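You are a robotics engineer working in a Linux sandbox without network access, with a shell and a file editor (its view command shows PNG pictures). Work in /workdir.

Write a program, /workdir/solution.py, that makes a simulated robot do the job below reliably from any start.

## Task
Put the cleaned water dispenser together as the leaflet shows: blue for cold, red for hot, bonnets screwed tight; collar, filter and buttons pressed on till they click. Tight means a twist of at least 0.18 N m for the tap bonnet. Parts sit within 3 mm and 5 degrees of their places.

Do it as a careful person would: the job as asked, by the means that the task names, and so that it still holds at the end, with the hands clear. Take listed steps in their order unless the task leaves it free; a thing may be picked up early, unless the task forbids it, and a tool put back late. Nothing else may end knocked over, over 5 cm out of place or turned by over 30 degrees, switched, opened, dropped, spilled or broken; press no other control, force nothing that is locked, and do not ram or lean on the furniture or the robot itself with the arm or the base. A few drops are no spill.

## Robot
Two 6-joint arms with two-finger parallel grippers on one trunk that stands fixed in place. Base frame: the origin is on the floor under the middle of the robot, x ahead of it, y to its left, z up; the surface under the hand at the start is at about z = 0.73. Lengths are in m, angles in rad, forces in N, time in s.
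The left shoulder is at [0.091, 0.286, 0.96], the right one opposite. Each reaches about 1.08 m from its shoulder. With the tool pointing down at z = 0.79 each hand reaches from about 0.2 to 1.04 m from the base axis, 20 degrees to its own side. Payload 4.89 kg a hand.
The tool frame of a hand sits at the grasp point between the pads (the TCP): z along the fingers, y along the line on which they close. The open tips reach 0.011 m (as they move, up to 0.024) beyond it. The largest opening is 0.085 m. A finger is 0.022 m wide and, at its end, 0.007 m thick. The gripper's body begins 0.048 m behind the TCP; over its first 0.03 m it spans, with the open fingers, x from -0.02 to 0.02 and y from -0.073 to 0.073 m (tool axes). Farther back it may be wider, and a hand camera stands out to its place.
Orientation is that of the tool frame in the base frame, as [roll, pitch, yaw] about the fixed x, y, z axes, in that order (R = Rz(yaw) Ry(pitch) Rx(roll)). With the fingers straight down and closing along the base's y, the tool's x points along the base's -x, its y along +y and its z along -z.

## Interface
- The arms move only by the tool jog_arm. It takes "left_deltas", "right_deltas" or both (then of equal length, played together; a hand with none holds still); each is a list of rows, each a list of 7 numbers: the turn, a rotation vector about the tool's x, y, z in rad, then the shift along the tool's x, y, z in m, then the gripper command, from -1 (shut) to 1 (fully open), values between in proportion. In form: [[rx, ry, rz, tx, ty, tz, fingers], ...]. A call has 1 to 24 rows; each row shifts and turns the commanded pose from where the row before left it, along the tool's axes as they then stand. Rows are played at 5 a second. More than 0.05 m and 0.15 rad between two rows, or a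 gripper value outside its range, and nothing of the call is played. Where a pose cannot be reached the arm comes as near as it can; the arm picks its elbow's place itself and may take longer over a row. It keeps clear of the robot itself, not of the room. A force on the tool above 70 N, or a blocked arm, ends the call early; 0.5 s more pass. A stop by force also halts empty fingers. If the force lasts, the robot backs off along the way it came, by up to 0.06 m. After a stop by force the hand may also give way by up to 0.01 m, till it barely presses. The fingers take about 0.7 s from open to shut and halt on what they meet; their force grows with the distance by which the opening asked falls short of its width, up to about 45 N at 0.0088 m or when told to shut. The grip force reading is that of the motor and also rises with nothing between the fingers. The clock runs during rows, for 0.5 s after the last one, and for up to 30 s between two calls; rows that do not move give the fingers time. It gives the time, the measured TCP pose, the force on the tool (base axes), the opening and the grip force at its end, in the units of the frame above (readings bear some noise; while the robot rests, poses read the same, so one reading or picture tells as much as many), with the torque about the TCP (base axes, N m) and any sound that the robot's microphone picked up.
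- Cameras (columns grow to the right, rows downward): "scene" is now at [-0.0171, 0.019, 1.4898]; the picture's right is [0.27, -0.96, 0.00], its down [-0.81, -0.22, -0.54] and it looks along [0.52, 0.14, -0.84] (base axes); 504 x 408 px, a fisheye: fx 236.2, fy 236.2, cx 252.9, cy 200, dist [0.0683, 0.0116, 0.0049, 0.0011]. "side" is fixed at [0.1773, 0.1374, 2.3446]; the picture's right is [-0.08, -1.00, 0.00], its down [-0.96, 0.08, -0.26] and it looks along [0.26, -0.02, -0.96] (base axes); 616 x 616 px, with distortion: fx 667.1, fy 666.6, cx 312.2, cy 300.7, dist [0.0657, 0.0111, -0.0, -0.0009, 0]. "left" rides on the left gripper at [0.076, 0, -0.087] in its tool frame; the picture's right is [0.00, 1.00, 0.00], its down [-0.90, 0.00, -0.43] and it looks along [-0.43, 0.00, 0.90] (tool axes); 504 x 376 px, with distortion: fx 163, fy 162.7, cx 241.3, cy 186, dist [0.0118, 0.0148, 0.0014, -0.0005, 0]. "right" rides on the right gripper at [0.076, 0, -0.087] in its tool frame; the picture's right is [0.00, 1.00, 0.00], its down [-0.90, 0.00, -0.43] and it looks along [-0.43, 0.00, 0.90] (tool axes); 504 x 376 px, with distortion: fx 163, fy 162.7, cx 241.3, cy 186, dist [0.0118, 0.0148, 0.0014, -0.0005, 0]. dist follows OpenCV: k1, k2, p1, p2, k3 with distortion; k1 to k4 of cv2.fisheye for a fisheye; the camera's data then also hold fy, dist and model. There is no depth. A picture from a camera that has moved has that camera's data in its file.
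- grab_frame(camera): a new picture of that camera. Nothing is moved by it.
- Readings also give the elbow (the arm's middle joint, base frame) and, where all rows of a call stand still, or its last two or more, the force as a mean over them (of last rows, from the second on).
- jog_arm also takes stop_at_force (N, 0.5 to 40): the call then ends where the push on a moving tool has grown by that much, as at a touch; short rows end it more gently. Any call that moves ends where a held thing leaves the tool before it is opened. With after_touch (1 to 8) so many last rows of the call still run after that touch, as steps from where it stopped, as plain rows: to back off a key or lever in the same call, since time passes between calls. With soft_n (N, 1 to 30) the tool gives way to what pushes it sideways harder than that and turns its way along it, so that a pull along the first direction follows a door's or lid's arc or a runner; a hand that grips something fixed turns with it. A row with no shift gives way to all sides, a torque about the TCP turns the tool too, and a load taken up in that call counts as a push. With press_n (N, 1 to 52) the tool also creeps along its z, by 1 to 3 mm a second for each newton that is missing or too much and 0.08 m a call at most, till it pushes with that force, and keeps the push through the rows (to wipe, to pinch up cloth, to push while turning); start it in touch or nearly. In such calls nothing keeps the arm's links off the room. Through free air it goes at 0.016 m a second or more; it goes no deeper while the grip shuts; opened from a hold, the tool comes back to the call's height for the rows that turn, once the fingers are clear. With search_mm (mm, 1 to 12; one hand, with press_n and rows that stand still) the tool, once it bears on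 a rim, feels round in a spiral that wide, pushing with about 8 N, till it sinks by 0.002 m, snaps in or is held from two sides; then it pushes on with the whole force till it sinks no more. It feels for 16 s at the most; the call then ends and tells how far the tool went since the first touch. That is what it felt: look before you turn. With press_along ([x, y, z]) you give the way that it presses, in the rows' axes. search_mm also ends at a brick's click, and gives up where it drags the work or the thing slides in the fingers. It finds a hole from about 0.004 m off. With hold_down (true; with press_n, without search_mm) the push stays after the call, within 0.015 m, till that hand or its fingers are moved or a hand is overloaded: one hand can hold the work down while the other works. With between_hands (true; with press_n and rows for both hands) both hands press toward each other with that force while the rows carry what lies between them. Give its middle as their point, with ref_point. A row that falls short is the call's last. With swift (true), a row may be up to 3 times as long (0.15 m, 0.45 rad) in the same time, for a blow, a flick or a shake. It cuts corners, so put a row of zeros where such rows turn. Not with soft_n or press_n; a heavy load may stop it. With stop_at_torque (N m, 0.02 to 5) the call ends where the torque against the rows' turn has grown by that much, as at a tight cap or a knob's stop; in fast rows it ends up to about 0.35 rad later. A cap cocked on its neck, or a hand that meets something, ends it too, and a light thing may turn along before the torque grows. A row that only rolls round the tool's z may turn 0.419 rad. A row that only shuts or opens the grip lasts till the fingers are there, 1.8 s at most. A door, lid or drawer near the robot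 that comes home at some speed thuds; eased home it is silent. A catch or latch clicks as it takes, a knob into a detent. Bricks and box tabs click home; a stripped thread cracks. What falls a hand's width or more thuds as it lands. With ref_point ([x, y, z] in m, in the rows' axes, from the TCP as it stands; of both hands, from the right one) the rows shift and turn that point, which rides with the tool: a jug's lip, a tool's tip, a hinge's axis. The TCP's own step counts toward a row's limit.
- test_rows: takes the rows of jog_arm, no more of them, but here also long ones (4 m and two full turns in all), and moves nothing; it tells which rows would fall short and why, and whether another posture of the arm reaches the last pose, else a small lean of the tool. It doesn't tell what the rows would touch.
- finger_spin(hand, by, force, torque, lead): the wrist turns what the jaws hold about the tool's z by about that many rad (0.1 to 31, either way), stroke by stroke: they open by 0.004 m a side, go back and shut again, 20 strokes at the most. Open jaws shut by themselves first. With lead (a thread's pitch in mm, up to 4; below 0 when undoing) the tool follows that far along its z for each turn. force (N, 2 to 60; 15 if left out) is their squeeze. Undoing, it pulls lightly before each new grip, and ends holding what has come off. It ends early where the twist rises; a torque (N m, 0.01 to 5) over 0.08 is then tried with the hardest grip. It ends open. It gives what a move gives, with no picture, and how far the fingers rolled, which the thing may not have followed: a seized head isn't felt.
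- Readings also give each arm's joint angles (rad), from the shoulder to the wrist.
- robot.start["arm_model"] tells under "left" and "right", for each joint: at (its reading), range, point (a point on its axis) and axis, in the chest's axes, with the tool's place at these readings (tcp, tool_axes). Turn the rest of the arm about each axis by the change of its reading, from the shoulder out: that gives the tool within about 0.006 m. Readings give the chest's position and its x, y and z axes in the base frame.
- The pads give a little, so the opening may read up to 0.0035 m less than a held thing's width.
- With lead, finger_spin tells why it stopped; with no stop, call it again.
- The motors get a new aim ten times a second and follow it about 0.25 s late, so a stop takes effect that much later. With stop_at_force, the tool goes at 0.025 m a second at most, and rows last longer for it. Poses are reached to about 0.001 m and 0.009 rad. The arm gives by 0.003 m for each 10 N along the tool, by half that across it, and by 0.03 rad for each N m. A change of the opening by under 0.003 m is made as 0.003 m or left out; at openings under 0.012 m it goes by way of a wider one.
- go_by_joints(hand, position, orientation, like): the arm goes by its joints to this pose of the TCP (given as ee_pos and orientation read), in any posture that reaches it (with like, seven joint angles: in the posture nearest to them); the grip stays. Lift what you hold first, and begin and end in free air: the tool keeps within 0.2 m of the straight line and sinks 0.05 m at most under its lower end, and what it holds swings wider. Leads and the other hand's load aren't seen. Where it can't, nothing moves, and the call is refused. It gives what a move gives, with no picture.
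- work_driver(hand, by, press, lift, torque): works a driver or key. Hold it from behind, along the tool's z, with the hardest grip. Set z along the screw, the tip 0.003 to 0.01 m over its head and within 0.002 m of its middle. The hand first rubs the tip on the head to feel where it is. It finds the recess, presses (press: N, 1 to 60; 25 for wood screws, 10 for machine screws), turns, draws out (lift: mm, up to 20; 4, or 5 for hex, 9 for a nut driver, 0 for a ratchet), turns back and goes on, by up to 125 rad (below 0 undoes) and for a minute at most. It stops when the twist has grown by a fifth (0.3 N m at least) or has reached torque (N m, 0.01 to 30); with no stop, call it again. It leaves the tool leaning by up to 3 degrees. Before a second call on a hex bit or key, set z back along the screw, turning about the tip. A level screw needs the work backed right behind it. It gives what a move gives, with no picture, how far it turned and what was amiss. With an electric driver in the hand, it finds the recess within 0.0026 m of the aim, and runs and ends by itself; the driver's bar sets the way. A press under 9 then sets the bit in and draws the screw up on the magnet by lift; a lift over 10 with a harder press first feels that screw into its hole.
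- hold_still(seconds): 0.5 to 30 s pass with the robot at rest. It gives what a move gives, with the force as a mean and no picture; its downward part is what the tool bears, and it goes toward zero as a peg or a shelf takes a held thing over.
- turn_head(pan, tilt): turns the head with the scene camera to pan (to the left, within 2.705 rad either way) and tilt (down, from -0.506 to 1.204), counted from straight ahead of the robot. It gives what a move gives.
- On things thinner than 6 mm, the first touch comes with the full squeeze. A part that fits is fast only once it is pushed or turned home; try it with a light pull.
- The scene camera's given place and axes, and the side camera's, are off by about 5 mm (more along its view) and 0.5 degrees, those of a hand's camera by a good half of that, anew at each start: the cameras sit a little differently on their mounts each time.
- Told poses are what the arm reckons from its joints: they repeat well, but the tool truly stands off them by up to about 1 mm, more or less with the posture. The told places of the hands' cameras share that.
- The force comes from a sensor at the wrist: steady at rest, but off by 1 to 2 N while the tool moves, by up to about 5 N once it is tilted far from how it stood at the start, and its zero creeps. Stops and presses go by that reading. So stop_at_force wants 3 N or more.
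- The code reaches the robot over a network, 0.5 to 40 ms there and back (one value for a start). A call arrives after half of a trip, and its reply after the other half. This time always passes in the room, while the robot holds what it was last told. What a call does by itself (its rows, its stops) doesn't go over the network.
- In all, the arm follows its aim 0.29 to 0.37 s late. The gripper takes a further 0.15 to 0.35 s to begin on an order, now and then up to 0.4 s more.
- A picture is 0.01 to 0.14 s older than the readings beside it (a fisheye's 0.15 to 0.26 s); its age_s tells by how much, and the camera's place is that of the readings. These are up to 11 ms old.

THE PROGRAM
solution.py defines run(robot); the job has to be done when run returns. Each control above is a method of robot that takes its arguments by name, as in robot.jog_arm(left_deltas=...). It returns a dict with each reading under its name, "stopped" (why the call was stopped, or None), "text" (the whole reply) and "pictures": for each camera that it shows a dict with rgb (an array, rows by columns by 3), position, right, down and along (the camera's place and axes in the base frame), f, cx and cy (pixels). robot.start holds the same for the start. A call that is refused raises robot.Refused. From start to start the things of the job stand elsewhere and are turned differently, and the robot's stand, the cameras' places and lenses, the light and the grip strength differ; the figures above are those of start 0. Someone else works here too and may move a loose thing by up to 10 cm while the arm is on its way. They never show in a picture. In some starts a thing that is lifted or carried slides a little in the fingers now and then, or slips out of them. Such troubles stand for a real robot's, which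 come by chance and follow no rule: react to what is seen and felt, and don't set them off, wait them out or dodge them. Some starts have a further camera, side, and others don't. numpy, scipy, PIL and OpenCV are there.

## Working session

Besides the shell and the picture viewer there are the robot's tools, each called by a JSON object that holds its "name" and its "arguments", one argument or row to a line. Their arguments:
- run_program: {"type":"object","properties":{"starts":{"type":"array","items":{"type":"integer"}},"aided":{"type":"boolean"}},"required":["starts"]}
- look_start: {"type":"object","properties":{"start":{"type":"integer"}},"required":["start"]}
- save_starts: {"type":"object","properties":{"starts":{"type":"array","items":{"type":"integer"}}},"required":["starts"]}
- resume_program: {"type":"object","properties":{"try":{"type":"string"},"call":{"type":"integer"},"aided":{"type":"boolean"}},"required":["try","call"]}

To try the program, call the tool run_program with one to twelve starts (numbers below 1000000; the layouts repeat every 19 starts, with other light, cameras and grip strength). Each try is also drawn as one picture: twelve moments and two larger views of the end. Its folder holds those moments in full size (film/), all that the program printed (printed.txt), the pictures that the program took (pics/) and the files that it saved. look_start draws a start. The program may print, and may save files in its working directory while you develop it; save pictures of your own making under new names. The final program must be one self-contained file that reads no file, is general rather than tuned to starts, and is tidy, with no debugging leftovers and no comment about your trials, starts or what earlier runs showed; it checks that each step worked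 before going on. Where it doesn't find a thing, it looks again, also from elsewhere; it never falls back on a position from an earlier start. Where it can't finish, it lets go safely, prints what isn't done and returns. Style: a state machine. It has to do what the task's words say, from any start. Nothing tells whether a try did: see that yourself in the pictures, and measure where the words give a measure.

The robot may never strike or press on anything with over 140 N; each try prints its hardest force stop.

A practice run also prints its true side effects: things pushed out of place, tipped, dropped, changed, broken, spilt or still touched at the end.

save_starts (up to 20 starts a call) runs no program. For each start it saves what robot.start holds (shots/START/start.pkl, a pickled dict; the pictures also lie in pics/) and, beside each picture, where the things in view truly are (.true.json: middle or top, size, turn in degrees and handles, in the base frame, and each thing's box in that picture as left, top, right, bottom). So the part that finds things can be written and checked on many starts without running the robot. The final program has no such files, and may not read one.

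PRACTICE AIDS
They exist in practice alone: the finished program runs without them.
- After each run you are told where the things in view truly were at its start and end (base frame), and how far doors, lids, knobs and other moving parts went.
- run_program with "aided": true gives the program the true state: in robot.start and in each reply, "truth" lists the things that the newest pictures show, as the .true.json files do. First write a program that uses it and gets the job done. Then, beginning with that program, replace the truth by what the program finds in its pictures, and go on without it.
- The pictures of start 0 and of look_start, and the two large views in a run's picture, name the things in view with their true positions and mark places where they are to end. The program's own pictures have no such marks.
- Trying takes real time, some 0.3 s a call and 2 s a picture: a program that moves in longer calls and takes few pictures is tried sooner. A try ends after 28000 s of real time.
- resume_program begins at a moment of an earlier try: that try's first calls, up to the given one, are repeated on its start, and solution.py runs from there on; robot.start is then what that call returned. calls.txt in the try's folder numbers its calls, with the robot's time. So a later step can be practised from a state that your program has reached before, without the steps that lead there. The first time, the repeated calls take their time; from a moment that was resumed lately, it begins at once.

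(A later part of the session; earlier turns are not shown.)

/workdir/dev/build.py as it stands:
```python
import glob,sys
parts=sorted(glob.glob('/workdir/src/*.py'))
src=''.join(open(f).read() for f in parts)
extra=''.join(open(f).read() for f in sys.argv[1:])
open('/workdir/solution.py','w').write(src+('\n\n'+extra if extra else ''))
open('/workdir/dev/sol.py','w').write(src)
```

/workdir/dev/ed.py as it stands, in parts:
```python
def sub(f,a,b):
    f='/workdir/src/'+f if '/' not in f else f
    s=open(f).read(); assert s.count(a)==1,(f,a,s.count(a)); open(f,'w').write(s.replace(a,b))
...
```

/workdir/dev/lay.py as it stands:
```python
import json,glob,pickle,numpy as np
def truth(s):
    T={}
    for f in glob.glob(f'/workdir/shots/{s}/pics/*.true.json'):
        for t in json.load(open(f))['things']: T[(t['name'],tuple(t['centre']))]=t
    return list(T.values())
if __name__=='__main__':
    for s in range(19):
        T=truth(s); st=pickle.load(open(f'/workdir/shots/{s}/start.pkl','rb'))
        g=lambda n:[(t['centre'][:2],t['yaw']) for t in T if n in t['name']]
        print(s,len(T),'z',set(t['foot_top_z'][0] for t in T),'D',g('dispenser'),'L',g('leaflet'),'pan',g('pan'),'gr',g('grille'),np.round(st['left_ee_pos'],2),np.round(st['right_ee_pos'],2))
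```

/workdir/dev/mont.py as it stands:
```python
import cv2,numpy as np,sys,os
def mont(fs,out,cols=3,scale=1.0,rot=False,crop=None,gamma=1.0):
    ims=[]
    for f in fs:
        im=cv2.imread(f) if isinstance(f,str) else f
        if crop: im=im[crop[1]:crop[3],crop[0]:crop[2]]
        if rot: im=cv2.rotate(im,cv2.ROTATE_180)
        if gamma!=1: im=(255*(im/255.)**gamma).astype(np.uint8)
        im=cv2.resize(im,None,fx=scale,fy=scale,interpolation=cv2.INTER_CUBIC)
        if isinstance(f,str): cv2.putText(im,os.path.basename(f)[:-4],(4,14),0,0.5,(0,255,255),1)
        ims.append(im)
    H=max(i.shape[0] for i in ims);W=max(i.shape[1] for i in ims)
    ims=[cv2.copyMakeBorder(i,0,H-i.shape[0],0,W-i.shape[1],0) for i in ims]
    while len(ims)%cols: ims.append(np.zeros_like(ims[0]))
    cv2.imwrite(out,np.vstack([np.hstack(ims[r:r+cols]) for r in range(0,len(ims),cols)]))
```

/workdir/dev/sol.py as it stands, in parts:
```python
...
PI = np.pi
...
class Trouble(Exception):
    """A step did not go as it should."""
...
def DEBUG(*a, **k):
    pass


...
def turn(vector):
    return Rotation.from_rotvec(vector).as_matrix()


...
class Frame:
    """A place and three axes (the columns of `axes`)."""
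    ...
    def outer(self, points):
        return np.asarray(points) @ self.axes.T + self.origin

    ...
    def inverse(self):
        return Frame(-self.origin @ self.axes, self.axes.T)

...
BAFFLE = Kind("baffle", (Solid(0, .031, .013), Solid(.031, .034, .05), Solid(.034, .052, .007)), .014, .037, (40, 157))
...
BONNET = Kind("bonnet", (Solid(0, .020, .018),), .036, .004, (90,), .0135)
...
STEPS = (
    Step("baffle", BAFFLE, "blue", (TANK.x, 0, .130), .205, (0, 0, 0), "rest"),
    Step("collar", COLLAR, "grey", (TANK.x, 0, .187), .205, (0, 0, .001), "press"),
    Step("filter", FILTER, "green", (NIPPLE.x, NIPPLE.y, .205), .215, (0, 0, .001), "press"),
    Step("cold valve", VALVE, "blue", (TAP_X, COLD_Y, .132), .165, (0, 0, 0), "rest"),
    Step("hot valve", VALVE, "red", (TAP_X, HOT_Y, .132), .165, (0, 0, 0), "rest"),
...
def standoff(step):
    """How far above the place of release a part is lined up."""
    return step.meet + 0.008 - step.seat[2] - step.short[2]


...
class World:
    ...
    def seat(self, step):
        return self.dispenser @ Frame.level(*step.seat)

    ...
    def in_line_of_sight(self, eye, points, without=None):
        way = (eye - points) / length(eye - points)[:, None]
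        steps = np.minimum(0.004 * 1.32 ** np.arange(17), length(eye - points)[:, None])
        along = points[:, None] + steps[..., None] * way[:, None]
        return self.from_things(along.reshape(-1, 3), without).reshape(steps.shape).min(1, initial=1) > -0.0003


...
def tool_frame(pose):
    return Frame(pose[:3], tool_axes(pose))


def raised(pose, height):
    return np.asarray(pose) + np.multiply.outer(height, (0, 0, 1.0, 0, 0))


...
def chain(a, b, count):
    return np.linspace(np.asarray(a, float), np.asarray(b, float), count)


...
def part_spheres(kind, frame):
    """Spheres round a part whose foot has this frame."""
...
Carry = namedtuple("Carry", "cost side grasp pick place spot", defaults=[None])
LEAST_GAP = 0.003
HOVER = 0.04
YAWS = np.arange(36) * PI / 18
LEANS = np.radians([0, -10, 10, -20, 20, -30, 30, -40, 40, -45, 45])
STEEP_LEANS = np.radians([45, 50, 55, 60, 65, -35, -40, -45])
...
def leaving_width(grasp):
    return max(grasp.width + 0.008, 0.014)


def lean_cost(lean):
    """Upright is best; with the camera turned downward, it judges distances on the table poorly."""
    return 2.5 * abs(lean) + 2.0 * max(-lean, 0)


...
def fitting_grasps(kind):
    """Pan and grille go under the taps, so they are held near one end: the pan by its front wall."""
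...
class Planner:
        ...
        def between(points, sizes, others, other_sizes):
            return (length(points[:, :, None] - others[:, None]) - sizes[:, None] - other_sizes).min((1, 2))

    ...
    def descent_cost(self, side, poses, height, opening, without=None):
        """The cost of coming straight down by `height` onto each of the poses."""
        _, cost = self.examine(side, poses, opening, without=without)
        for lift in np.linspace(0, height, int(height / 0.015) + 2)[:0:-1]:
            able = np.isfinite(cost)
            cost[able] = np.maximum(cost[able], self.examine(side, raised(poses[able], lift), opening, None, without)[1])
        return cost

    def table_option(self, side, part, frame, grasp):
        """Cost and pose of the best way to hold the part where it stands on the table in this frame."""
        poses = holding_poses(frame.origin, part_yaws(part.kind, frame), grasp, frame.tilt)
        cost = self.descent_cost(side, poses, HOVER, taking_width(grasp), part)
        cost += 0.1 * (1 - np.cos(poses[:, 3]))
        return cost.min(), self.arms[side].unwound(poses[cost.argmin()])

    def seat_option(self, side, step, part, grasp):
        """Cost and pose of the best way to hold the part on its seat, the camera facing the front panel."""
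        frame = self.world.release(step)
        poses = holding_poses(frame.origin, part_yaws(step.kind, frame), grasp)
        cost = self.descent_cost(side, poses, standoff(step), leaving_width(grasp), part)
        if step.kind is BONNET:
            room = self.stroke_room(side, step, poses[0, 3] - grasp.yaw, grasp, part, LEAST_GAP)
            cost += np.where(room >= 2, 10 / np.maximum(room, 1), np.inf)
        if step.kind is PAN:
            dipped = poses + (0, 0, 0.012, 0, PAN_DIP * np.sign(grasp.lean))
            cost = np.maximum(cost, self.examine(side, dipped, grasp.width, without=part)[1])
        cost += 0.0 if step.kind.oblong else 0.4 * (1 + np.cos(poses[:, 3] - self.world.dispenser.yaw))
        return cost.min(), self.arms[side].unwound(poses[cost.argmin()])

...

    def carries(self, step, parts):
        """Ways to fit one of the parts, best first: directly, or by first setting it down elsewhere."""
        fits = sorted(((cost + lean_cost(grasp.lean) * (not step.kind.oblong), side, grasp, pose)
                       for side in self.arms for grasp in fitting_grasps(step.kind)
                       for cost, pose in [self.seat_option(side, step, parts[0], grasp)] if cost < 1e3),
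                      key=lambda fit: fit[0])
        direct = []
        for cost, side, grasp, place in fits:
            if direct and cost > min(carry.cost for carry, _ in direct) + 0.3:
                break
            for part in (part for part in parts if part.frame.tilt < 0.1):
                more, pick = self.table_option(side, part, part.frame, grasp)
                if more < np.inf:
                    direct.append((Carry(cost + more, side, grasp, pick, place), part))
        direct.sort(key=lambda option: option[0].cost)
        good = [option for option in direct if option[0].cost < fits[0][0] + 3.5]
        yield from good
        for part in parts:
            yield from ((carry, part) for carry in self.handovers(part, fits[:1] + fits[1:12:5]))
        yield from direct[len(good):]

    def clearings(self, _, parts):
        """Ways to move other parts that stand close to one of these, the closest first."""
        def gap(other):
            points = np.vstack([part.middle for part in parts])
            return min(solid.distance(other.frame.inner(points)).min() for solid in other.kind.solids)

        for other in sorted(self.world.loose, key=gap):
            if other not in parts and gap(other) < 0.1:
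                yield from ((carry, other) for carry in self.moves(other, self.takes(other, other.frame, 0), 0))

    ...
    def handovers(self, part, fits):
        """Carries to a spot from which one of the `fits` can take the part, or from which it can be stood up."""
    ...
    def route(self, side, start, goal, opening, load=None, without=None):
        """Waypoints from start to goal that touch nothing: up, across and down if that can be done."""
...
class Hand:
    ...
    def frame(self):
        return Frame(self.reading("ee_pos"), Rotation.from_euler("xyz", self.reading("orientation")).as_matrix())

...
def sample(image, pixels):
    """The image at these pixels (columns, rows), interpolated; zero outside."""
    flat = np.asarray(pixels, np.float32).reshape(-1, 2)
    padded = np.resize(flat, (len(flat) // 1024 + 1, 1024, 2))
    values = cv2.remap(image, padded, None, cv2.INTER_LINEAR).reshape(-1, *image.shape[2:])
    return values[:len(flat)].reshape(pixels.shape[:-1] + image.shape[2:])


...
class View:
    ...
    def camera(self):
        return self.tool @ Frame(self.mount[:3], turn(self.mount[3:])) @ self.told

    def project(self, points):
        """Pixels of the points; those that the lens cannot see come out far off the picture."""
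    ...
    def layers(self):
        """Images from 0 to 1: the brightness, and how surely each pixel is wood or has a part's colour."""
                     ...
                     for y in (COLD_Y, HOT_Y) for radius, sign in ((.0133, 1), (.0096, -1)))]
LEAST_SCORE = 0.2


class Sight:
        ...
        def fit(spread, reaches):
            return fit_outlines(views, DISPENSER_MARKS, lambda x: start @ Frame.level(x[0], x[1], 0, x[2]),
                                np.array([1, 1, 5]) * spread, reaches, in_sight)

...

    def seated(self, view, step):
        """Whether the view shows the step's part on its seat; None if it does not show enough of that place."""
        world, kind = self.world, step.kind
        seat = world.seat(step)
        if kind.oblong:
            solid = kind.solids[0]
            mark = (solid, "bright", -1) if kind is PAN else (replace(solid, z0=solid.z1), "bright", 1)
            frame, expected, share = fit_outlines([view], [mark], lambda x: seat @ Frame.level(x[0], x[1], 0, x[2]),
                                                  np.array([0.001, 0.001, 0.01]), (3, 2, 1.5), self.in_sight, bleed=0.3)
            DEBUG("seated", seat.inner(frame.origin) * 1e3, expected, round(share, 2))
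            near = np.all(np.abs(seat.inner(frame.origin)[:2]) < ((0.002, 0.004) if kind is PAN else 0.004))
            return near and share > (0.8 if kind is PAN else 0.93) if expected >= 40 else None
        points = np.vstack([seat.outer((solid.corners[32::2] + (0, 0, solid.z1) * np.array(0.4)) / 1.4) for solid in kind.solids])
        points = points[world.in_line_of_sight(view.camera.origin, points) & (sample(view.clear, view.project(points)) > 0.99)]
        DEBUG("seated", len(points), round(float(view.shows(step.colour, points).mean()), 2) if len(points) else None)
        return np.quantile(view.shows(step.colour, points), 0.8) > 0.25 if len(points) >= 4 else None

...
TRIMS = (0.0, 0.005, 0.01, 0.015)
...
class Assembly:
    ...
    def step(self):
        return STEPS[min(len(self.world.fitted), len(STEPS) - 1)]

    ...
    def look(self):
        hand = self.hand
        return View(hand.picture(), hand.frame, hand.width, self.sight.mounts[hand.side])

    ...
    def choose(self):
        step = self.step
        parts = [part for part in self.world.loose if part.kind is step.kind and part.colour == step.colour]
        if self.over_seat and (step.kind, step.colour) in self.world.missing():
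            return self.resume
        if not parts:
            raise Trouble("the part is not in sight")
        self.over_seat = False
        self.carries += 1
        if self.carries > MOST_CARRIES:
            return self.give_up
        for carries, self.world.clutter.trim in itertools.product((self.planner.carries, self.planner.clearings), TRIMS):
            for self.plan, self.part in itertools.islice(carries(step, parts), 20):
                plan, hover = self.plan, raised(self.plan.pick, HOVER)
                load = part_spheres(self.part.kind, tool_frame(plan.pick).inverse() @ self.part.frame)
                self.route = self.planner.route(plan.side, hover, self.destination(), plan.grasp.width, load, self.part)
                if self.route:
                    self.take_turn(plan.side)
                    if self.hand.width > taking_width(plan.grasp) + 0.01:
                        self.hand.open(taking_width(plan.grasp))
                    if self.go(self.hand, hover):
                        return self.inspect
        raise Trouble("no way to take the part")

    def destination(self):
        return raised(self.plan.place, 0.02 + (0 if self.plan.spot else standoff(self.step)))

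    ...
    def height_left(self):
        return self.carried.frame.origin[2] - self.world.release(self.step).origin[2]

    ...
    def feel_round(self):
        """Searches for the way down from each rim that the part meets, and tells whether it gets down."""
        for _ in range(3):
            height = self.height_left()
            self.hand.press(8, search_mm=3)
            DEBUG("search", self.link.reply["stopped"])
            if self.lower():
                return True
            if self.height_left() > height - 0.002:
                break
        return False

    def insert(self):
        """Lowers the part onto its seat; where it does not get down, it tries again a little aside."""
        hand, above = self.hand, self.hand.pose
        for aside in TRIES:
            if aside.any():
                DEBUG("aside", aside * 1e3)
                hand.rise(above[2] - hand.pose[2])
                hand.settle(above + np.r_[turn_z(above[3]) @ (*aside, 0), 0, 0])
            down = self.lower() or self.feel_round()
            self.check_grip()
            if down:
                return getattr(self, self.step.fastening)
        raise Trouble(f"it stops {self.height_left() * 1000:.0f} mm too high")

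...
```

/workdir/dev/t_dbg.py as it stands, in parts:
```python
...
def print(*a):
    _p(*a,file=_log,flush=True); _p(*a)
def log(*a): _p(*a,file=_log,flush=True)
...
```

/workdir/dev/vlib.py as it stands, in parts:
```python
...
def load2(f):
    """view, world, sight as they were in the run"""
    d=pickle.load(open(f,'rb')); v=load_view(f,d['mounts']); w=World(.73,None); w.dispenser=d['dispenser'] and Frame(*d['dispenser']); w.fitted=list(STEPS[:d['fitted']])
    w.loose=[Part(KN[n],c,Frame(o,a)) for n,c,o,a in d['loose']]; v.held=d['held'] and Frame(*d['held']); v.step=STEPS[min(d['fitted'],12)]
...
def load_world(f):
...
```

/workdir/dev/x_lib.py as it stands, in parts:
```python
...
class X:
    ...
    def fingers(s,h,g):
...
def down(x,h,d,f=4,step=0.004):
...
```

View /workdir/tmp/a.png

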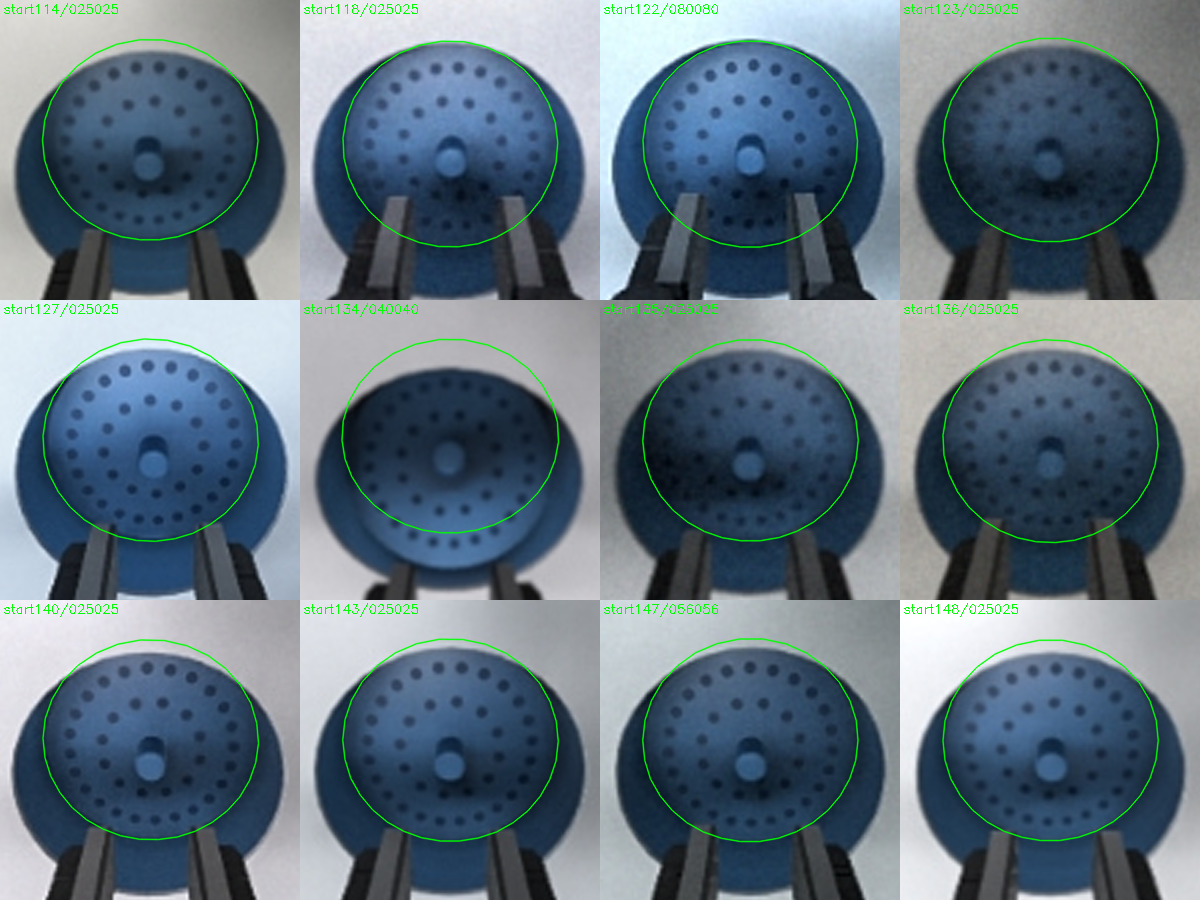

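```bash
cd /workdir/dev; export OMP_NUM_THREADS=1 OPENBLAS_NUM_THREADS=1; cat > /workdir/tmp/b2.py <<'E'
import sys; sys.path.insert(0,'/workdir/dev')
from vlib import *
ims=[]
def ring(v,s,r,n,dx=0,dy=0,tilt=(0,0,0)):
    a=np.arange(192)*PI/96
    pts=(s@Frame((dx,dy,.034),turn(tilt))).outer(np.c_[r*np.cos(a),r*np.sin(a),0*a])
    px=v.project(pts); L=np.log(sample(v.layers['bright'],px)+.02); ok=sample(v.clear*v.layers['blue'],px)>.5
    from scipy.ndimage import uniform_filter1d as uf, minimum_filter1d as mf
    ok=mf(ok.astype(int),9,mode='wrap')>0
    L=L-uf(L,192//n,mode='wrap')
    z=np.sum(L*ok*np.exp(1j*n*a))
    return abs(z)/max(ok.sum(),1), ok.mean(), abs(z)/np.sqrt(np.sum(L**2*ok)*ok.sum()/2+1e-9)
for f in sorted(glob.glob('/workdir/runs/025_*/*_check_baffle.pkl')):
    v,w,S=load2(f); s=w.seat(STEPS[0])
    best=max((ring(v,s,r,24,dx,dy)+(r*1e3,dx*1e3,dy*1e3) for r in np.arange(.038,.044,.001) for dx in np.arange(-4,4.1,1)*.001 for dy in np.arange(-4,4.1,1)*.001))
    print(f[18:34],np.array(best)*(100,1,1,1,1,1), np.array([ring(v,s,r,24)[0] for r in np.arange(.037,.045,.001)])*100,np.array(ring(v,s,.041,24)))
E
python /workdir/tmp/b2.py; grep -h -A12 '^baffle t' ../logs/025_*.txt | grep -E 'aligned|down|search|aside' | cut -c1-140
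```

```text
start114/025_che [ 7.47  1.    0.97 38.    0.    1.  ] [5.12 6.28 6.23 5.24 3.45 1.76 0.74 0.41] [0.03 0.89 0.82]
start118/025_che [ 7.2   0.72  0.97 38.    0.   -1.  ] [5.34 6.76 6.74 5.53 3.51 1.65 0.47 0.16] [0.04 0.71 0.88]
start122/080_che [ 8.57  0.7   0.97 38.    1.    0.  ] [5.76 7.52 8.   6.89 4.68 2.2  0.6  0.07] [0.05 0.7  0.84]
start123/025_che [ 5.93  0.95  0.93 38.    0.    1.  ] [4.75 5.51 5.42 4.3  2.67 1.36 0.58 0.11] [0.03 0.85 0.82]
start127/025_che [ 7.64  1.    0.95 38.    0.   -1.  ] [4.57 5.43 5.44 4.6  3.09 1.63 0.58 0.14] [0.03 0.86 0.67]
start134/040_che [ 1.7   0.77  0.54 43.   -3.    4.  ] [0.78 0.72 0.74 0.74 0.67 0.45 0.51 0.5 ] [0.01 0.77 0.24]
start135/025_che [ 6.54  1.    0.96 38.    0.    1.  ] [4.72 5.83 5.89 4.85 3.05 1.55 0.68 0.33] [0.03 0.94 0.81]
start136/025_che [ 7.4   0.79  0.96 39.    0.    0.  ] [6.08 7.38 7.4  6.09 4.   1.94 0.65 0.22] [0.04 0.78 0.91]
start140/025_che [ 8.2   0.95  0.96 38.    0.   -1.  ] [7.   8.09 7.85 6.08 3.36 1.19 0.23 0.08] [0.03 0.86 0.88]
start143/025_che [ 7.96  1.    0.97 38.    0.    0.  ] [6.65 7.96 7.72 6.01 3.45 1.41 0.48 0.24] [0.03 0.89 0.96]
start147/056_che [ 7.59  0.93  0.95 38.    0.    0.  ] [6.44 7.59 7.31 5.51 2.98 1.24 0.52 0.29] [0.03 0.85 0.88]
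start148/025_che [ 6.72  1.    0.92 38.    0.   -1.  ] [5.59 6.68 6.41 4.91 2.94 1.31 0.49 0.17] [0.03 0.93 0.87]
   aligned true-believed (tool) [-0.8  0.4 -0.4] tilt 0 true off seat (D) [-2.  0.]
   down 45.1 [-0.6  0.1 -0.3]
   search stopped in row 5 (left hand): it sank and bears again, or is held from two sides; the commanded pose is now the measured one
   down 0.7 [-0.3  0.2  0. ]
   aligned true-believed (tool) [-0.4  0.3 -0.1] tilt 1 true off seat (D) [ 0. -2.]
   down 0.6 [-1.   2.6  1.2]
   aligned true-believed (tool) [-0.7  0.7 -0.2] tilt 1 true off seat (D) [-1.  0.]
   down 0.5 [ 0.  -0.7  0.1]
   aligned true-believed (tool) [-1.8  0.5 -0.5] tilt 1 true off seat (D) [-2.  0.]
   down 0.0 [-0.4  0.3  1.4]
   aligned true-believed (tool) [-1.5 -0.2 -0.4] tilt 0 true off seat (D) [-1. -1.]
   down -0.3 [ 1.  -0.5  0.7]
   aligned true-believed (tool) [-1.4 -0.2  0.8] tilt 0 true off seat (D) [-2.  0.]
   down 46.1 [0.  0.4 0. ]
   search stopped in row 5 (left hand): it sank and bears again, or is held from two sides; the commanded pose is now the measured one
   down -0.6 [0.  0.7 3.4]
   aligned true-believed (tool) [-0.9 -0.1  0.5] tilt 0 true off seat (D) [-2.  0.]
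   down 0.3 [ 0.  -0.3  0. ]
   aligned true-believed (tool) [-1.7 -0.6  0.2] tilt 0 true off seat (D) [-3.  0.]
   down 44.0 [0.  0.4 0.5]
   search stopped in row 5 (right hand): it sank and bears again, or is held from two sides; the commanded pose is now the measured one
   down -0.2 [-0.6  0.3  1.1]
   aligned true-believed (tool) [-0.6  0.4  0. ] tilt 0 true off seat (D) [-1.  0.]
   down 10.6 [-0.1  1.  -0.4]
   search None
   down -0.5 [-3.1 -0.6 11.3]
   aligned true-believed (tool) [-1.5  0.5  0. ] tilt 0 true off seat (D) [-2.  0.]
   down -0.1 [-0.7  0.5  0.7]
   aligned true-believed (tool) [ 0.2 -0.3  0.3] tilt 1 true off seat (D) [-1.  0.]
   down -0.1 [-0.3 -0.2  0. ]
   aligned true-believed (tool) [-0.4 -0.5 -0.3] tilt 0 true off seat (D) [-1.  0.]
   down 0.2 [ 0.5 -0.7  0.5]
```

```bash
cd /workdir; grep -v -E '^   |^INJ|SEARCHED| t [0-9]+ cpu' logs/025_*.txt | grep -v "on purpose" | cut -c1-150; grep -h -E '^   in ' logs/025_*.txt | cut -c1-150 | head -70; ls runs/023_start110 runs/024_start114 runs/024_start118
```

```text
logs/025_start114.txt:hot button: it slipped out of the fingers
logs/025_start114.txt:drip pan: it is not seen on its seat
logs/025_start114.txt:drip pan: it is not seen on its seat
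logs/025_start114.txt:drip pan: it is not seen on its seat
logs/025_start114.txt:drip pan: it is not seen on its seat
logs/025_start114.txt:drip pan: it is not seen on its seat
logs/025_start114.txt:drip pan: it is not seen on its seat
logs/025_start114.txt:grille: it slipped out of the fingers
logs/025_start114.txt:The dispenser is put together.
logs/025_start118.txt:cold bonnet: the bonnet jams before it is down
logs/025_start118.txt:The dispenser is put together.
logs/025_start122.txt:baffle: no way to take the part
logs/025_start122.txt:baffle: no way to take the part
logs/025_start122.txt:baffle: no way to take the part
logs/025_start122.txt:filter: it slipped out of the fingers
logs/025_start122.txt:filter: it slipped out of the fingers
logs/025_start122.txt:cold spring: it slipped out of the fingers
logs/025_start122.txt:hot spring: the part is not in sight
logs/025_start122.txt:hot spring: the part is not in sight
logs/025_start122.txt:hot spring: the part is not in sight
logs/025_start122.txt:hot spring: no way to take the part
logs/025_start122.txt:hot spring: the part is not in sight
logs/025_start122.txt:hot spring: the part is not in sight
logs/025_start122.txt:hot spring: the part is not in sight
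logs/025_start122.txt:hot spring: the part is not in sight
logs/025_start122.txt:hot spring: the part is not in sight
logs/025_start122.txt:Not done: hot spring, cold bonnet, hot bonnet, cold button, hot button, drip pan, grille
logs/025_start123.txt:hot valve: it slipped out of the fingers
logs/025_start123.txt:drip pan: it is not seen on its seat
logs/025_start123.txt:drip pan: it is not seen on its seat
logs/025_start123.txt:The dispenser is put together.
logs/025_start127.txt:Not done: hot bonnet, cold button, hot button, drip pan, grille
logs/025_start134.txt:hot valve: it slipped out of the fingers
logs/025_start134.txt:The dispenser is put together.
logs/025_start135.txt:The dispenser is put together.
logs/025_start136.txt:cold bonnet: it slipped out of the fingers
logs/025_start136.txt:Not done: cold bonnet, hot bonnet, cold button, hot button, drip pan, grille
logs/025_start140.txt:drip pan: it does not find the rail
logs/025_start140.txt:drip pan: it slipped out of the fingers
logs/025_start140.txt:grille: it slipped out of the fingers
logs/025_start140.txt:The dispenser is put together.
logs/025_start143.txt:hot spring: the part is no longer where it was
logs/025_start143.txt:hot bonnet: it stops 31 mm too high
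logs/025_start143.txt:The dispenser is put together.
logs/025_start147.txt:baffle: the part is no longer where it was
logs/025_start147.txt:hot spring: the fingers are 0.0 mm apart
logs/025_start147.txt:drip pan: it does not go down between the rails
logs/025_start147.txt:drip pan: it slipped out of the fingers
logs/025_start147.txt:The dispenser is put together.
logs/025_start148.txt:hot bonnet: the part is no longer where it was
logs/025_start148.txt:hot bonnet: the part is not in sight
logs/025_start148.txt:hot bonnet: the part is no longer where it was
logs/025_start148.txt:hot bonnet: the fingers are 0.0 mm apart
logs/025_start148.txt:hot bonnet: the part is no longer where it was
logs/025_start148.txt:hot bonnet: the fingers are 0.0 mm apart
logs/025_start148.txt:hot bonnet: the fingers are 23.6 mm apart
logs/025_start148.txt:hot bonnet: the fingers are 0.0 mm apart
logs/025_start148.txt:Not done: hot bonnet, cold button, hot button, drip pan, grille
   in grasp call 333 pic 91 at t 964 D [145.6 274.7  66.7] w 0.0 ['heard: snap']
   in check call 512 pic 126 at t 1571 D [298.7  25.  118.4] w 0.0 ['heard: snap']
   in check call 547 pic 145 at t 1706 D [298.5  25.  118.6] w 0.0853 ['heard: snap']
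   in check call 582 pic 164 at t 1838 D [298.9  24.7 118.3] w 0.0853 ['heard: snap']
   in check call 618 pic 183 at t 1978 D [298.6  25.2 118.7] w 0.0853 ['heard: snap']
   in check call 653 pic 202 at t 2112 D [299.1  25.  118.6] w 0.0853 ['heard: snap']
   in check call 689 pic 221 at t 2246 D [298.9  24.3 118. ] w 0.0853 ['heard: snap']
   in grasp call 733 pic 242 at t 2406 D [ 25.8 431.5  63.9] w 0.0272 ['heard: snap']
   in screw call 348 pic 81 at t 871 D [141.3 -33.3 187.1] w 0.0439 ['heard: snap']
   in choose call 47 pic 25 at t 218 D [-187.   148.5  104.2] w 0.0207 []
   in choose call 76 pic 41 at t 356 D [ -0.5 236.3 123.6] w 0.0851 []
   in choose call 106 pic 57 at t 475 D [ -0.3 236.4 123.6] w 0.0851 []
   in carry call 199 pic 90 at t 758 D [ 61.1 241.3 274.7] w 0.0 ['heard: thud']
   in carry call 240 pic 109 at t 908 D [ 19.4 341.1 139.4] w 0.0 ['heard: thud']
   in grasp call 378 pic 157 at t 1299 D [-131.6  -21.7   74.9] w 0.0 ['heard: snap']
   in choose call 430 pic 181 at t 1462 D [ 184.3 -101.6  223. ] w 0.0221 ['heard: snap']
   in choose call 458 pic 197 at t 1566 D [ -1.5 237.3 122.8] w 0.0851 ['heard: snap']
   in choose call 487 pic 213 at t 1680 D [  0.2 235.6 123.2] w 0.0851 ['heard: snap']
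   in choose call 508 pic 225 at t 1753 D [254.8 230.9 390.7] w 0.0851 ['heard: snap']
   in choose call 535 pic 241 at t 1859 D [  0.  235.9 122. ] w 0.0851 ['heard: snap']
   in choose call 563 pic 257 at t 1969 D [ -0.1 235.5 123.3] w 0.0851 ['heard: snap']
   in choose call 592 pic 273 at t 2082 D [ -0.6 236.2 123.1] w 0.0851 ['heard: snap']
   in choose call 621 pic 289 at t 2191 D [  0.4 234.9 124. ] w 0.0851 ['heard: snap']
   in carry call 127 pic 49 at t 375 D [ 201.4 -421.5  256.7] w 0.0 ['heard: thud']
   in check call 582 pic 132 at t 1761 D [298.8  25.2 118.8] w 0.0 ['heard: snap']
   in check call 618 pic 151 at t 1901 D [299.   25.7 118.1] w 0.0853 ['heard: snap']
   in carry call 40 pic 21 at t 153 D [ -21.5 -352.5  116.9] w 0.0 []
   in carry call 149 pic 57 at t 461 D [-97.8 145.8 116.6] w 0.0 ['heard: snap']
   in carry call 222 pic 85 at t 680 D [ -61.1 -216.4  317.2] w 0.0 ['heard: thud']
   in carry call 305 pic 113 at t 910 D [ 111.2 -259.3   76. ] w 0.0 ['heard: thud']
   in carry call 69 pic 28 at t 234 D [-27.6 368.  130.5] w 0.0 []
   in carry call 131 pic 50 at t 407 D [-91.8 233.9  84.6] w 0.0 ['heard: snap']
   in grasp call 297 pic 103 at t 894 D [-183.3  148.8   67.4] w 0.0 ['heard: snap']
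   in carry call 137 pic 50 at t 406 D [  84.8 -403.8  114.3] w 0.0 ['heard: snap']
   in carry call 225 pic 82 at t 641 D [  39.7 -154.1   77. ] w 0.0 ['heard: snap']
   in carry call 448 pic 124 at t 1262 D [ 221.7 -100.7   97.3] w 0.0 ['heard: snap']
   in lodge call 588 pic 161 at t 1659 D [179.8  69.6  55.3] w 0.0028 ['heard: snap']
   in carry call 631 pic 176 at t 1787 D [109.4 284.1  89.5] w 0.0 ['heard: snap']
   in carry call 691 pic 197 at t 1962 D [182.  215.9 103.4] w 0.0 ['heard: snap']
   in carry call 745 pic 215 at t 2115 D [ 79.6 232.   91.1] w 0.0396 ['heard: snap']
   in inspect call 148 pic 61 at t 436 D [ 243.1 -361.2   76. ] w 0.0279 ['heard: snap']
   in carry call 201 pic 83 at t 587 D [-39.2 231.5  81.9] w 0.0 ['heard: snap']
   in insert call 379 pic 108 at t 1132 D [148.4  39.4 217.3] w 0.0357 ['heard: snap']
   in carry call 559 pic 144 at t 1640 D [236.7  79.1  76.6] w 0.0 ['heard: snap']
   in carry call 658 pic 172 at t 1920 D [ 175.7 -241.9  117.1] w 0.0 ['heard: snap']
   in inspect call 31 pic 19 at t 134 D [  -0.8 -299.   100.8] w 0.0284 []
   in carry call 70 pic 34 at t 247 D [ -23.9 -232.6  105.8] w 0.0 []
   in carry call 170 pic 66 at t 529 D [-32.5 146.2  72.8] w 0.0 ['heard: snap']
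   in carry call 302 pic 108 at t 865 D [  55.6 -183.8   93.6] w 0.0 ['heard: snap']
   in carry call 357 pic 131 at t 1020 D [  31.5 -173.9  105.1] w 0.0 ['heard: snap']
   in grasp call 387 pic 145 at t 1116 D [  91.8 -200.3   26.3] w 0.0 ['heard: snap']
   in lodge call 678 pic 199 at t 1919 D [180.2  52.6  52.8] w 0.0028 ['heard: snap']
   in grasp call 719 pic 214 at t 2037 D [ 195.6 -293.8   76.7] w 0.0 ['heard: snap']
   in carry call 62 pic 28 at t 212 D [-124.7  202.7  110.5] w 0.0 []
   in carry call 151 pic 57 at t 453 D [161.4 234.6 122. ] w 0.0 ['heard: snap']
   in carry call 218 pic 82 at t 647 D [  -4.6 -250.   144.8] w 0.0 ['heard: thud']
   in carry call 396 pic 128 at t 1151 D [217.7 181.2  90.1] w 0.0 ['heard: thud']
   in inspect call 422 pic 141 at t 1250 D [ -59.1 -151.2   67.2] w 0.0344 ['heard: thud']
   in choose call 451 pic 157 at t 1364 D [  0.7 235.5 123.3] w 0.0851 ['heard: thud']
   in inspect call 477 pic 170 at t 1470 D [ -76.3 -137.    76.4] w 0.0504 ['heard: thud']
   in grasp call 511 pic 184 at t 1586 D [ -64.6 -152.7   27.2] w 0.0 ['heard: thud']
   in inspect call 539 pic 197 at t 1691 D [ -66.9 -145.7   67.1] w 0.0344 ['heard: thud']
   in grasp call 569 pic 211 at t 1802 D [ -71.8 -148.1   28.3] w 0.0 ['heard: thud']
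   in grasp call 604 pic 225 at t 1918 D [ -67.  -133.8   28.7] w 0.0236 ['heard: thud']
runs/023_start110:

runs/024_start114:

runs/024_start118:
```

```bash
cd /workdir; grep -E 'bonnet t|no route' logs/025_start127.txt | cut -c1-190 | head -24;  grep -E 'bonnet t|no route' logs/025_start136.txt | cut -c1-190 | head -14; ls runs/025_start127/*.pk runs/025_start136/*.pk | head -30
```

```text
cold bonnet t 616 cpu 29 left cost 4.0 lean -10 -10 
hot bonnet t 856 cpu 32 left cost 2.4 lean 40 40 SPOT bonnet [96.6  8.5] tilt 0 -> [65. 30.] tilt 0 w 36
hot bonnet t 896 cpu 34 left cost 0.5 lean 0 0 SPOT bonnet [65.1 30. ] tilt 0 -> [70. 30.] tilt 0 w 36
hot bonnet t 917 cpu 36 left cost 0.5 lean 0 0 SPOT bonnet [70.1 30. ] tilt 0 -> [70. 30.] tilt 0 w 36
hot bonnet t 945 cpu 37 left cost 0.5 lean 0 0 SPOT bonnet [70. 30.] tilt 0 -> [70. 30.] tilt 0 w 36
hot bonnet t 967 cpu 39 left cost 0.5 lean 0 0 SPOT bonnet [70.1 30. ] tilt 0 -> [70. 30.] tilt 0 w 36
hot bonnet t 994 cpu 41 left cost 0.5 lean 0 0 SPOT bonnet [70. 30.] tilt 0 -> [70. 30.] tilt 0 w 36
hot bonnet t 1018 cpu 43 left cost 0.5 lean 0 0 SPOT bonnet [70.  29.9] tilt 0 -> [70. 30.] tilt 0 w 36
hot bonnet t 1041 cpu 45 left cost 0.5 lean 0 0 SPOT bonnet [70. 30.] tilt 0 -> [70. 30.] tilt 0 w 36
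hot bonnet t 1068 cpu 47 left cost 0.5 lean 0 0 SPOT bonnet [70.1 30. ] tilt 0 -> [70. 30.] tilt 0 w 36
hot bonnet t 1094 cpu 49 left cost 0.5 lean 0 0 SPOT bonnet [70.1 30.1] tilt 0 -> [70. 30.] tilt 0 w 36
hot bonnet t 1120 cpu 51 left cost 0.5 lean 0 0 SPOT bonnet [70. 30.] tilt 0 -> [70. 30.] tilt 0 w 36
hot bonnet t 1148 cpu 53 left cost 0.5 lean 0 0 SPOT bonnet [70. 30.] tilt 0 -> [70. 30.] tilt 0 w 36
hot bonnet t 1175 cpu 55 left cost 0.5 lean 0 0 SPOT bonnet [70. 30.] tilt 0 -> [70. 30.] tilt 0 w 36
hot bonnet t 1202 cpu 57 left cost 0.5 lean 0 0 SPOT bonnet [70.1 30. ] tilt 0 -> [70. 30.] tilt 0 w 36
hot bonnet t 1223 cpu 58 left cost 0.5 lean 0 0 SPOT bonnet [70.  30.1] tilt 0 -> [70. 30.] tilt 0 w 36
hot bonnet t 1243 cpu 60 left cost 0.5 lean 0 0 SPOT bonnet [70. 30.] tilt 0 -> [70. 30.] tilt 0 w 36
cold bonnet t 842 cpu 48 left cost 0.5 lean 0 0 SPOT bonnet [90.5 15.5] tilt 0 -> [55. 10.] tilt 0 w 36
cold bonnet t 877 cpu 50 left cost 0.5 lean 0 0 SPOT bonnet [55.   9.8] tilt 0 -> [55. 10.] tilt 0 w 36
cold bonnet t 982 cpu 56 left cost 0.5 lean 0 0 SPOT bonnet [59.4 15.7] tilt 0 -> [55. 10.] tilt 0 w 36
cold bonnet t 997 cpu 66 left cost 4.1 lean 45 -45 SPOT bonnet [59.5 15.8] tilt 180 -> [59.5 14.1] tilt 90 w 36
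cold bonnet t 1038 cpu 68 left cost 2.8 lean 45 -45 SPOT bonnet [60.  15.1] tilt 90 -> [55. 15.] tilt 0 w 36
cold bonnet t 1071 cpu 70 left cost 0.5 lean 0 0 SPOT bonnet [55.  14.9] tilt 0 -> [55. 10.] tilt 0 w 36
cold bonnet t 1095 cpu 71 left cost 0.5 lean 0 0 SPOT bonnet [55.1  9.9] tilt 0 -> [55. 10.] tilt 0 w 36
cold bonnet t 1124 cpu 74 left cost 0.5 lean 0 0 SPOT bonnet [55.1 10. ] tilt 0 -> [55. 10.] tilt 0 w 36
cold bonnet t 1145 cpu 76 left cost 0.5 lean 0 0 SPOT bonnet [55. 10.] tilt 0 -> [55. 10.] tilt 0 w 36
cold bonnet t 1166 cpu 77 left cost 0.5 lean 0 0 SPOT bonnet [55. 10.] tilt 0 -> [55. 10.] tilt 0 w 36
cold bonnet t 1196 cpu 80 left cost 0.5 lean 0 0 SPOT bonnet [55. 10.] tilt 0 -> [55. 10.] tilt 0 w 36
cold bonnet t 1217 cpu 82 left cost 0.5 lean 0 0 SPOT bonnet [55. 10.] tilt 0 -> [55. 10.] tilt 0 w 36
cold bonnet t 1238 cpu 84 left cost 0.5 lean 0 0 SPOT bonnet [55. 10.] tilt 0 -> [55. 10.] tilt 0 w 36
cold bonnet t 1265 cpu 86 left cost 0.5 lean 0 0 SPOT bonnet [55. 10.] tilt 0 -> [55. 10.] tilt 0 w 36
runs/025_start127/world_018_search.pk
runs/025_start127/world_083_choose.pk
runs/025_start127/world_092_choose.pk
runs/025_start136/world_018_search.pk
runs/025_start136/world_028_recover.pk
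runs/025_start136/world_040_search.pk
runs/025_start136/world_050_recover.pk
runs/025_start136/world_062_search.pk
runs/025_start136/world_103_recover.pk
runs/025_start136/world_115_search.pk
runs/025_start136/world_122_choose.pk
```

```bash
cd /workdir/dev; export OMP_NUM_THREADS=1 OPENBLAS_NUM_THREADS=1; cat > /workdir/tmp/e1.py <<'E'
import sys; sys.path.insert(0,'/workdir/dev')
from ed import *
sub('d_plan.py','cost = self.descent_cost(side, poses, standoff(step), leaving_width(grasp), part)\n        if step.kind is BONNET',
 'cost = self.descent_cost(side, poses, standoff(step) + ARRIVAL, leaving_width(grasp), part)\n        if step.kind is BONNET')
sub('d_plan.py','HOVER = 0.04\n','HOVER = 0.04\nARRIVAL = 0.02\n')
sub('g_job.py','raised(self.plan.place, 0.02 + (0 if self.plan.spot','raised(self.plan.place, ARRIVAL + (0 if self.plan.spot')
between('d_plan.py','    def carries(self, step, parts):','    def clearings(','''    def carries(self, step, parts, leeway):
        """Ways to fit one of the parts, best first.

        Where it costs over `leeway` more to take a part as it must be held on its seat, it is first set down elsewhere.
        """
        fits = sorted(((cost + lean_cost(grasp.lean) * (not step.kind.oblong), side, grasp, pose)
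                       for side in self.arms for grasp in fitting_grasps(step.kind)
                       for cost, pose in [self.seat_option(side, step, parts[0], grasp)] if cost < 1e3),
                      key=lambda fit: fit[0])
        direct = sorted(((Carry(cost + more, side, grasp, pick, place), part)
                         for cost, side, grasp, place in fits for part in parts if part.frame.tilt < 0.1
                         for more, pick in [self.table_option(side, part, part.frame, grasp)] if more < np.inf),
                        key=lambda option: option[0].cost)[:8]
        indirect = ((carry, part) for part in parts for carry in self.handovers(part, fits[:1] + fits[1:12:5]))
        if direct and direct[0][0].cost < fits[0][0] + leeway:
            return itertools.chain(direct, indirect)
        return itertools.chain(itertools.islice(indirect, 12), direct)

''')
sub('d_plan.py','    def clearings(self, _, parts):','    def clearings(self, parts):')
sub('g_job.py','''        for carries, self.world.clutter.trim in itertools.product((self.planner.carries, self.planner.clearings), TRIMS):
            for self.plan, self.part in itertools.islice(carries(step, parts), 20):
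''','''        ways = (functools.partial(self.planner.carries, step, leeway=1.5 + 2 * self.carries), self.planner.clearings)
        for carries, self.world.clutter.trim in itertools.product(ways, TRIMS):
            for self.plan, self.part in itertools.islice(carries(parts), 20):
''')
# baffle
sub('f2_sight.py','''        seat = world.seat(step)
        if kind.oblong:''','''        seat = world.seat(step)
        if kind is BAFFLE:
            return self.holes_in_place(view, seat)
        if kind.oblong:''')
sub('f2_sight.py','''    def seated(self, view, step):''','''    def holes_in_place(self, view, seat):
        """Whether the baffle's ring of holes shows where it does when the baffle sits; None if too little is in sight."""
        count, radius, height = BAFFLE_HOLES
        angle = np.arange(8 * count) * PI / (4 * count)
        ring = seat.outer(np.c_[radius * np.cos(angle), radius * np.sin(angle), np.full(len(angle), height)])
        shown = self.world.in_line_of_sight(view.camera.origin, ring) & (sample(view.clear, view.project(ring)) > 0.99)
        shown = ndimage.minimum_filter1d(shown, 13, mode="wrap")
        shifts = np.mgrid[-2:3, -2:3, 0:1].reshape(3, -1, 1).transpose(1, 2, 0) * 0.001
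        light = np.log(sample(view.layers["bright"], view.project(ring + shifts)) + 0.02)
        ripple = (light - ndimage.uniform_filter1d(light, 8, mode="wrap"))[:, shown]
        match = np.abs(ripple @ np.exp(1j * count * angle[shown])) / np.sqrt(np.sum(ripple ** 2, 1) * shown.sum() / 2 + 1e-9)
        DEBUG("holes", round(shown.mean(), 2), round(match.max(), 2))
        return bool(match.max() > 0.75) if shown.mean() > 0.25 else None

    def seated(self, view, step):''')
sub('f2_sight.py','LEAST_SCORE = 0.2\n','BAFFLE_HOLES = (24, 0.0385, 0.034)  # their number, and the radius and height of their ring\nLEAST_SCORE = 0.2\n')
sub('g_job.py','''        """Searches for the way down from each rim that the part meets, and tells whether it gets down."""
        for _ in range(3):
            height = self.height_left()
''','''        """Searches for the way down from each rim that the part meets, and tells whether it gets down.

        The baffle is not pressed on the tank's rim, which would tip it in the fingers.
        """
        for _ in range(3):
            height = self.height_left()
            if self.step.kind is BAFFLE and height > 0.025:
                break
''')
sub('g_job.py','''            if down:
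                return getattr(self, self.step.fastening)
''','''            if down and self.step.kind is BAFFLE and self.sight.seated(self.look(), self.step) is False:
                raise Trouble("it hangs askew in the tank")
            if down:
                return getattr(self, self.step.fastening)
''')
E
python /workdir/tmp/e1.py; python build.py; cat > /workdir/tmp/b3.py <<'E'
import sys; sys.path.insert(0,'/workdir/dev')
import sol; sol.DEBUG=lambda *a,**k: print(a,end=' ')
from vlib import *
for f in sorted(glob.glob('/workdir/runs/025_*/*_check_baffle.pkl')+glob.glob('/workdir/runs/025_*/*_done_baffle.pkl')):
    v,w,S=load2(f); print(f[18:38],S.seated(v,STEPS[0]))
for f in ['025_start127/world_083_choose.pk','025_start127/world_092_choose.pk','025_start136/world_122_choose.pk']:
    w,P,d=load_world('/workdir/runs/'+f); step=STEPS[len(w.fitted)]; parts=[p for p in w.loose if p.kind is step.kind and p.colour==step.colour]
    t=time.time()
    for c,p in itertools.islice(P.carries(step,parts,3.5),3):
        load=part_spheres(p.kind,tool_frame(c.pick).inverse()@p.frame)
        r=P.route(c.side,raised(c.pick,HOVER),raised(c.place,.02+(0 if c.spot else standoff(step))),c.grasp.width,load,p)
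        print(f,step.label,c.side,round(c.cost,1),np.degrees(c.grasp.lean),c.spot and c.spot.origin,bool(r),round(time.time()-t,1))
E
python /workdir/tmp/b3.py
```

```text
('holes', np.float64(1.0), np.float64(0.97)) start114/024_done_ba True
('holes', np.float64(1.0), np.float64(0.97)) start114/025_check_b True
('holes', np.float64(0.66), np.float64(0.96)) start118/024_done_ba True
('holes', np.float64(0.66), np.float64(0.96)) start118/025_check_b True
('holes', np.float64(0.64), np.float64(0.97)) start122/079_done_ba True
('holes', np.float64(0.64), np.float64(0.96)) start122/080_check_b True
('holes', np.float64(0.84), np.float64(0.94)) start123/024_done_ba True
('holes', np.float64(0.84), np.float64(0.94)) start123/025_check_b True
('holes', np.float64(0.83), np.float64(0.96)) start127/024_done_ba True
('holes', np.float64(0.83), np.float64(0.96)) start127/025_check_b True
('holes', np.float64(1.0), np.float64(0.46)) start134/039_done_ba False
('holes', np.float64(1.0), np.float64(0.51)) start134/040_check_b False
('holes', np.float64(1.0), np.float64(0.96)) start135/024_done_ba True
('holes', np.float64(1.0), np.float64(0.95)) start135/025_check_b True
('holes', np.float64(0.73), np.float64(0.96)) start136/024_done_ba True
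('holes', np.float64(0.73), np.float64(0.96)) start136/025_check_b True
('holes', np.float64(0.83), np.float64(0.96)) start140/024_done_ba True
('holes', np.float64(0.83), np.float64(0.96)) start140/025_check_b True
('holes', np.float64(1.0), np.float64(0.97)) start143/024_done_ba True
('holes', np.float64(1.0), np.float64(0.97)) start143/025_check_b True
('holes', np.float64(0.82), np.float64(0.96)) start147/055_done_ba True
('holes', np.float64(0.82), np.float64(0.96)) start147/056_check_b True
('holes', np.float64(0.93), np.float64(0.93)) start148/024_done_ba True
('holes', np.float64(0.93), np.float64(0.93)) start148/025_check_b True
025_start127/world_083_choose.pk hot bonnet left 3.6 -10.0 None True 0.5
025_start127/world_083_choose.pk hot bonnet left 3.9 10.0 None True 0.5
025_start127/world_083_choose.pk hot bonnet left 5.3 20.0 None True 0.6
025_start127/world_092_choose.pk hot bonnet left 3.6 -10.0 None True 0.5
025_start127/world_092_choose.pk hot bonnet left 3.9 10.0 None True 0.5
025_start127/world_092_choose.pk hot bonnet left 5.3 20.0 None True 0.6
025_start136/world_122_choose.pk cold bonnet right 3.4 -10.0 None True 0.6
025_start136/world_122_choose.pk cold bonnet right 4.0 10.0 None True 0.6
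025_start136/world_122_choose.pk cold bonnet right 4.7 -20.0 None True 0.6
```

```bash
cd /workdir; cut -c1-260 tmp/o2.txt | tail -50; echo; tail -1 tmp/o2.txt; tail -1 tmp/o1.txt
```

```text
025_start114_199 ghost 432 []
025_start114_218 ghost 945 []
025_start114_237 ghost 891 []
025_start114_254 ghost 432 []
025_start122_022 ghost 648 []
025_start122_041 ghost 675 []
025_start122_057 ghost 675 []
025_start122_073 ghost 648 []
025_start122_106 ghost 1080 ['TILT filter 0 true 90']
025_start122_125 ghost 675 []
025_start122_173 ghost 675 []
025_start122_197 ghost 675 []
025_start122_213 ghost 14521 []
025_start122_225 ghost 648 ['TILT spring 0 true 90']
025_start122_241 ghost 864 []
025_start122_257 ghost 675 []
025_start122_273 ghost 648 []
025_start122_289 ghost 675 []
025_start122_305 ghost 21007 []
025_start123_018 ghost 1512 []
025_start123_061 ghost 1512 []
025_start123_148 ghost 1512 []
025_start123_167 ghost 1512 []
025_start134_018 ghost 856 []
025_start134_033 ghost 3099 []
025_start134_069 ghost 3097 []
025_start134_097 ghost 3076 []
025_start134_125 ghost 3636 []
025_start147_018 ghost 378 []
025_start147_031 ghost 11864 []
025_start147_046 ghost 12615 []
025_start147_078 ghost 11699 []
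025_start147_120 ghost 11851 ['TILT spring 0 true 90']
025_start147_143 ghost 11869 []
025_start147_157 ghost 12180 []
025_start147_211 ghost 12082 []
025_start147_226 ghost 11668 []
025_start148_018 ghost 992 []
025_start148_040 ghost 2075 []
025_start148_069 ghost 2473 []
025_start148_094 ghost 2046 []
025_start148_140 ghost 34462 ['FALSE pan [0.48 0.32] 0.91', 'FALSE grille [ 0.45 -0.34] 0.81', 'FALSE button [0.74 0.13] 0.80', 'FALSE button [ 0.68 -0.34] 0.78', 'FALSE bonnet [0.73 0.13] 0.23']
025_start148_157 ghost 34508 ['FALSE pan [0.48 0.32] 0.88', 'FALSE button [0.74 0.13] 0.85', 'FALSE grille [ 0.45 -0.34] 0.81', 'FALSE button [ 0.68 -0.34] 0.70']
025_start148_169 ghost 27155 ['FALSE pan [0.48 0.32] 0.90', 'FALSE grille [ 0.45 -0.34] 0.88', 'FALSE button [ 0.68 -0.34] 0.79', 'FALSE button [0.74 0.13] 0.77', 'FALSE bonnet [0.74 0.13] 0.22']
025_start148_182 ghost 34316 ['FALSE pan [0.48 0.32] 0.90', 'FALSE grille [ 0.45 -0.34] 0.82', 'FALSE button [0.74 0.13] 0.81', 'FALSE button [ 0.68 -0.34] 0.79', 'FALSE bonnet [0.73 0.13] 0.25']
025_start148_196 ghost 35843 ['FALSE pan [0.48 0.32] 0.90', 'FALSE grille [ 0.45 -0.34] 0.86', 'FALSE button [0.74 0.12] 0.79', 'FALSE button [ 0.68 -0.34] 0.77', 'FALSE bonnet [0.73 0.12] 0.24']
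025_start148_209 ghost 27293 ['FALSE pan [0.48 0.32] 0.89', 'FALSE grille [ 0.45 -0.34] 0.87', 'FALSE button [ 0.68 -0.34] 0.81', 'FALSE button [0.74 0.12] 0.79', 'FALSE bonnet [0.73 0.12] 0.22']
025_start148_223 ghost 34782 ['FALSE pan [0.48 0.32] 0.91', 'FALSE grille [ 0.45 -0.34] 0.85', 'FALSE button [0.73 0.12] 0.80', 'FALSE button [ 0.68 -0.34] 0.78', 'FALSE bonnet [0.73 0.12] 0.30']
025_start148_237 ghost 35628 ['FALSE pan [0.48 0.32] 0.90', 'FALSE grille [ 0.45 -0.34] 0.86', 'FALSE button [0.73 0.12] 0.79', 'FALSE button [ 0.68 -0.34] 0.78', 'FALSE bonnet [0.72 0.12] 0.28']
68 searches; err mean 1.33 max 4.1 ghost,occ [ 6443.5  30503.13] {'baffle': ((0.66), (0.78)), 'grille': ((0.63), (0.83)), 'pan': ((0.7), (0.89)), 'collar': ((0.78), (0.89)), 'button': ((0.65), (0.8)), 'filter': ((0.64), (0.8)), 'bonnet': ((0.55), (0.76)), 'val

68 searches; err mean 1.33 max 4.1 ghost,occ [ 6443.5  30503.13] {'baffle': ((0.66), (0.78)), 'grille': ((0.63), (0.83)), 'pan': ((0.7), (0.89)), 'collar': ((0.78), (0.89)), 'button': ((0.65), (0.8)), 'filter': ((0.64), (0.8)), 'bonnet': ((0.55), (0.76)), 'val
68 searches; err mean 1.34 max 10.1 ghost,occ [ 6291.88 31932.32] {'baffle': ((0.45), (0.77)), 'pan': ((0.74), (0.88)), 'grille': ((0.74), (0.84)), 'button': ((0.64), (0.78)), 'filter': ((0.65), (0.78)), 'collar': ((0.74
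```

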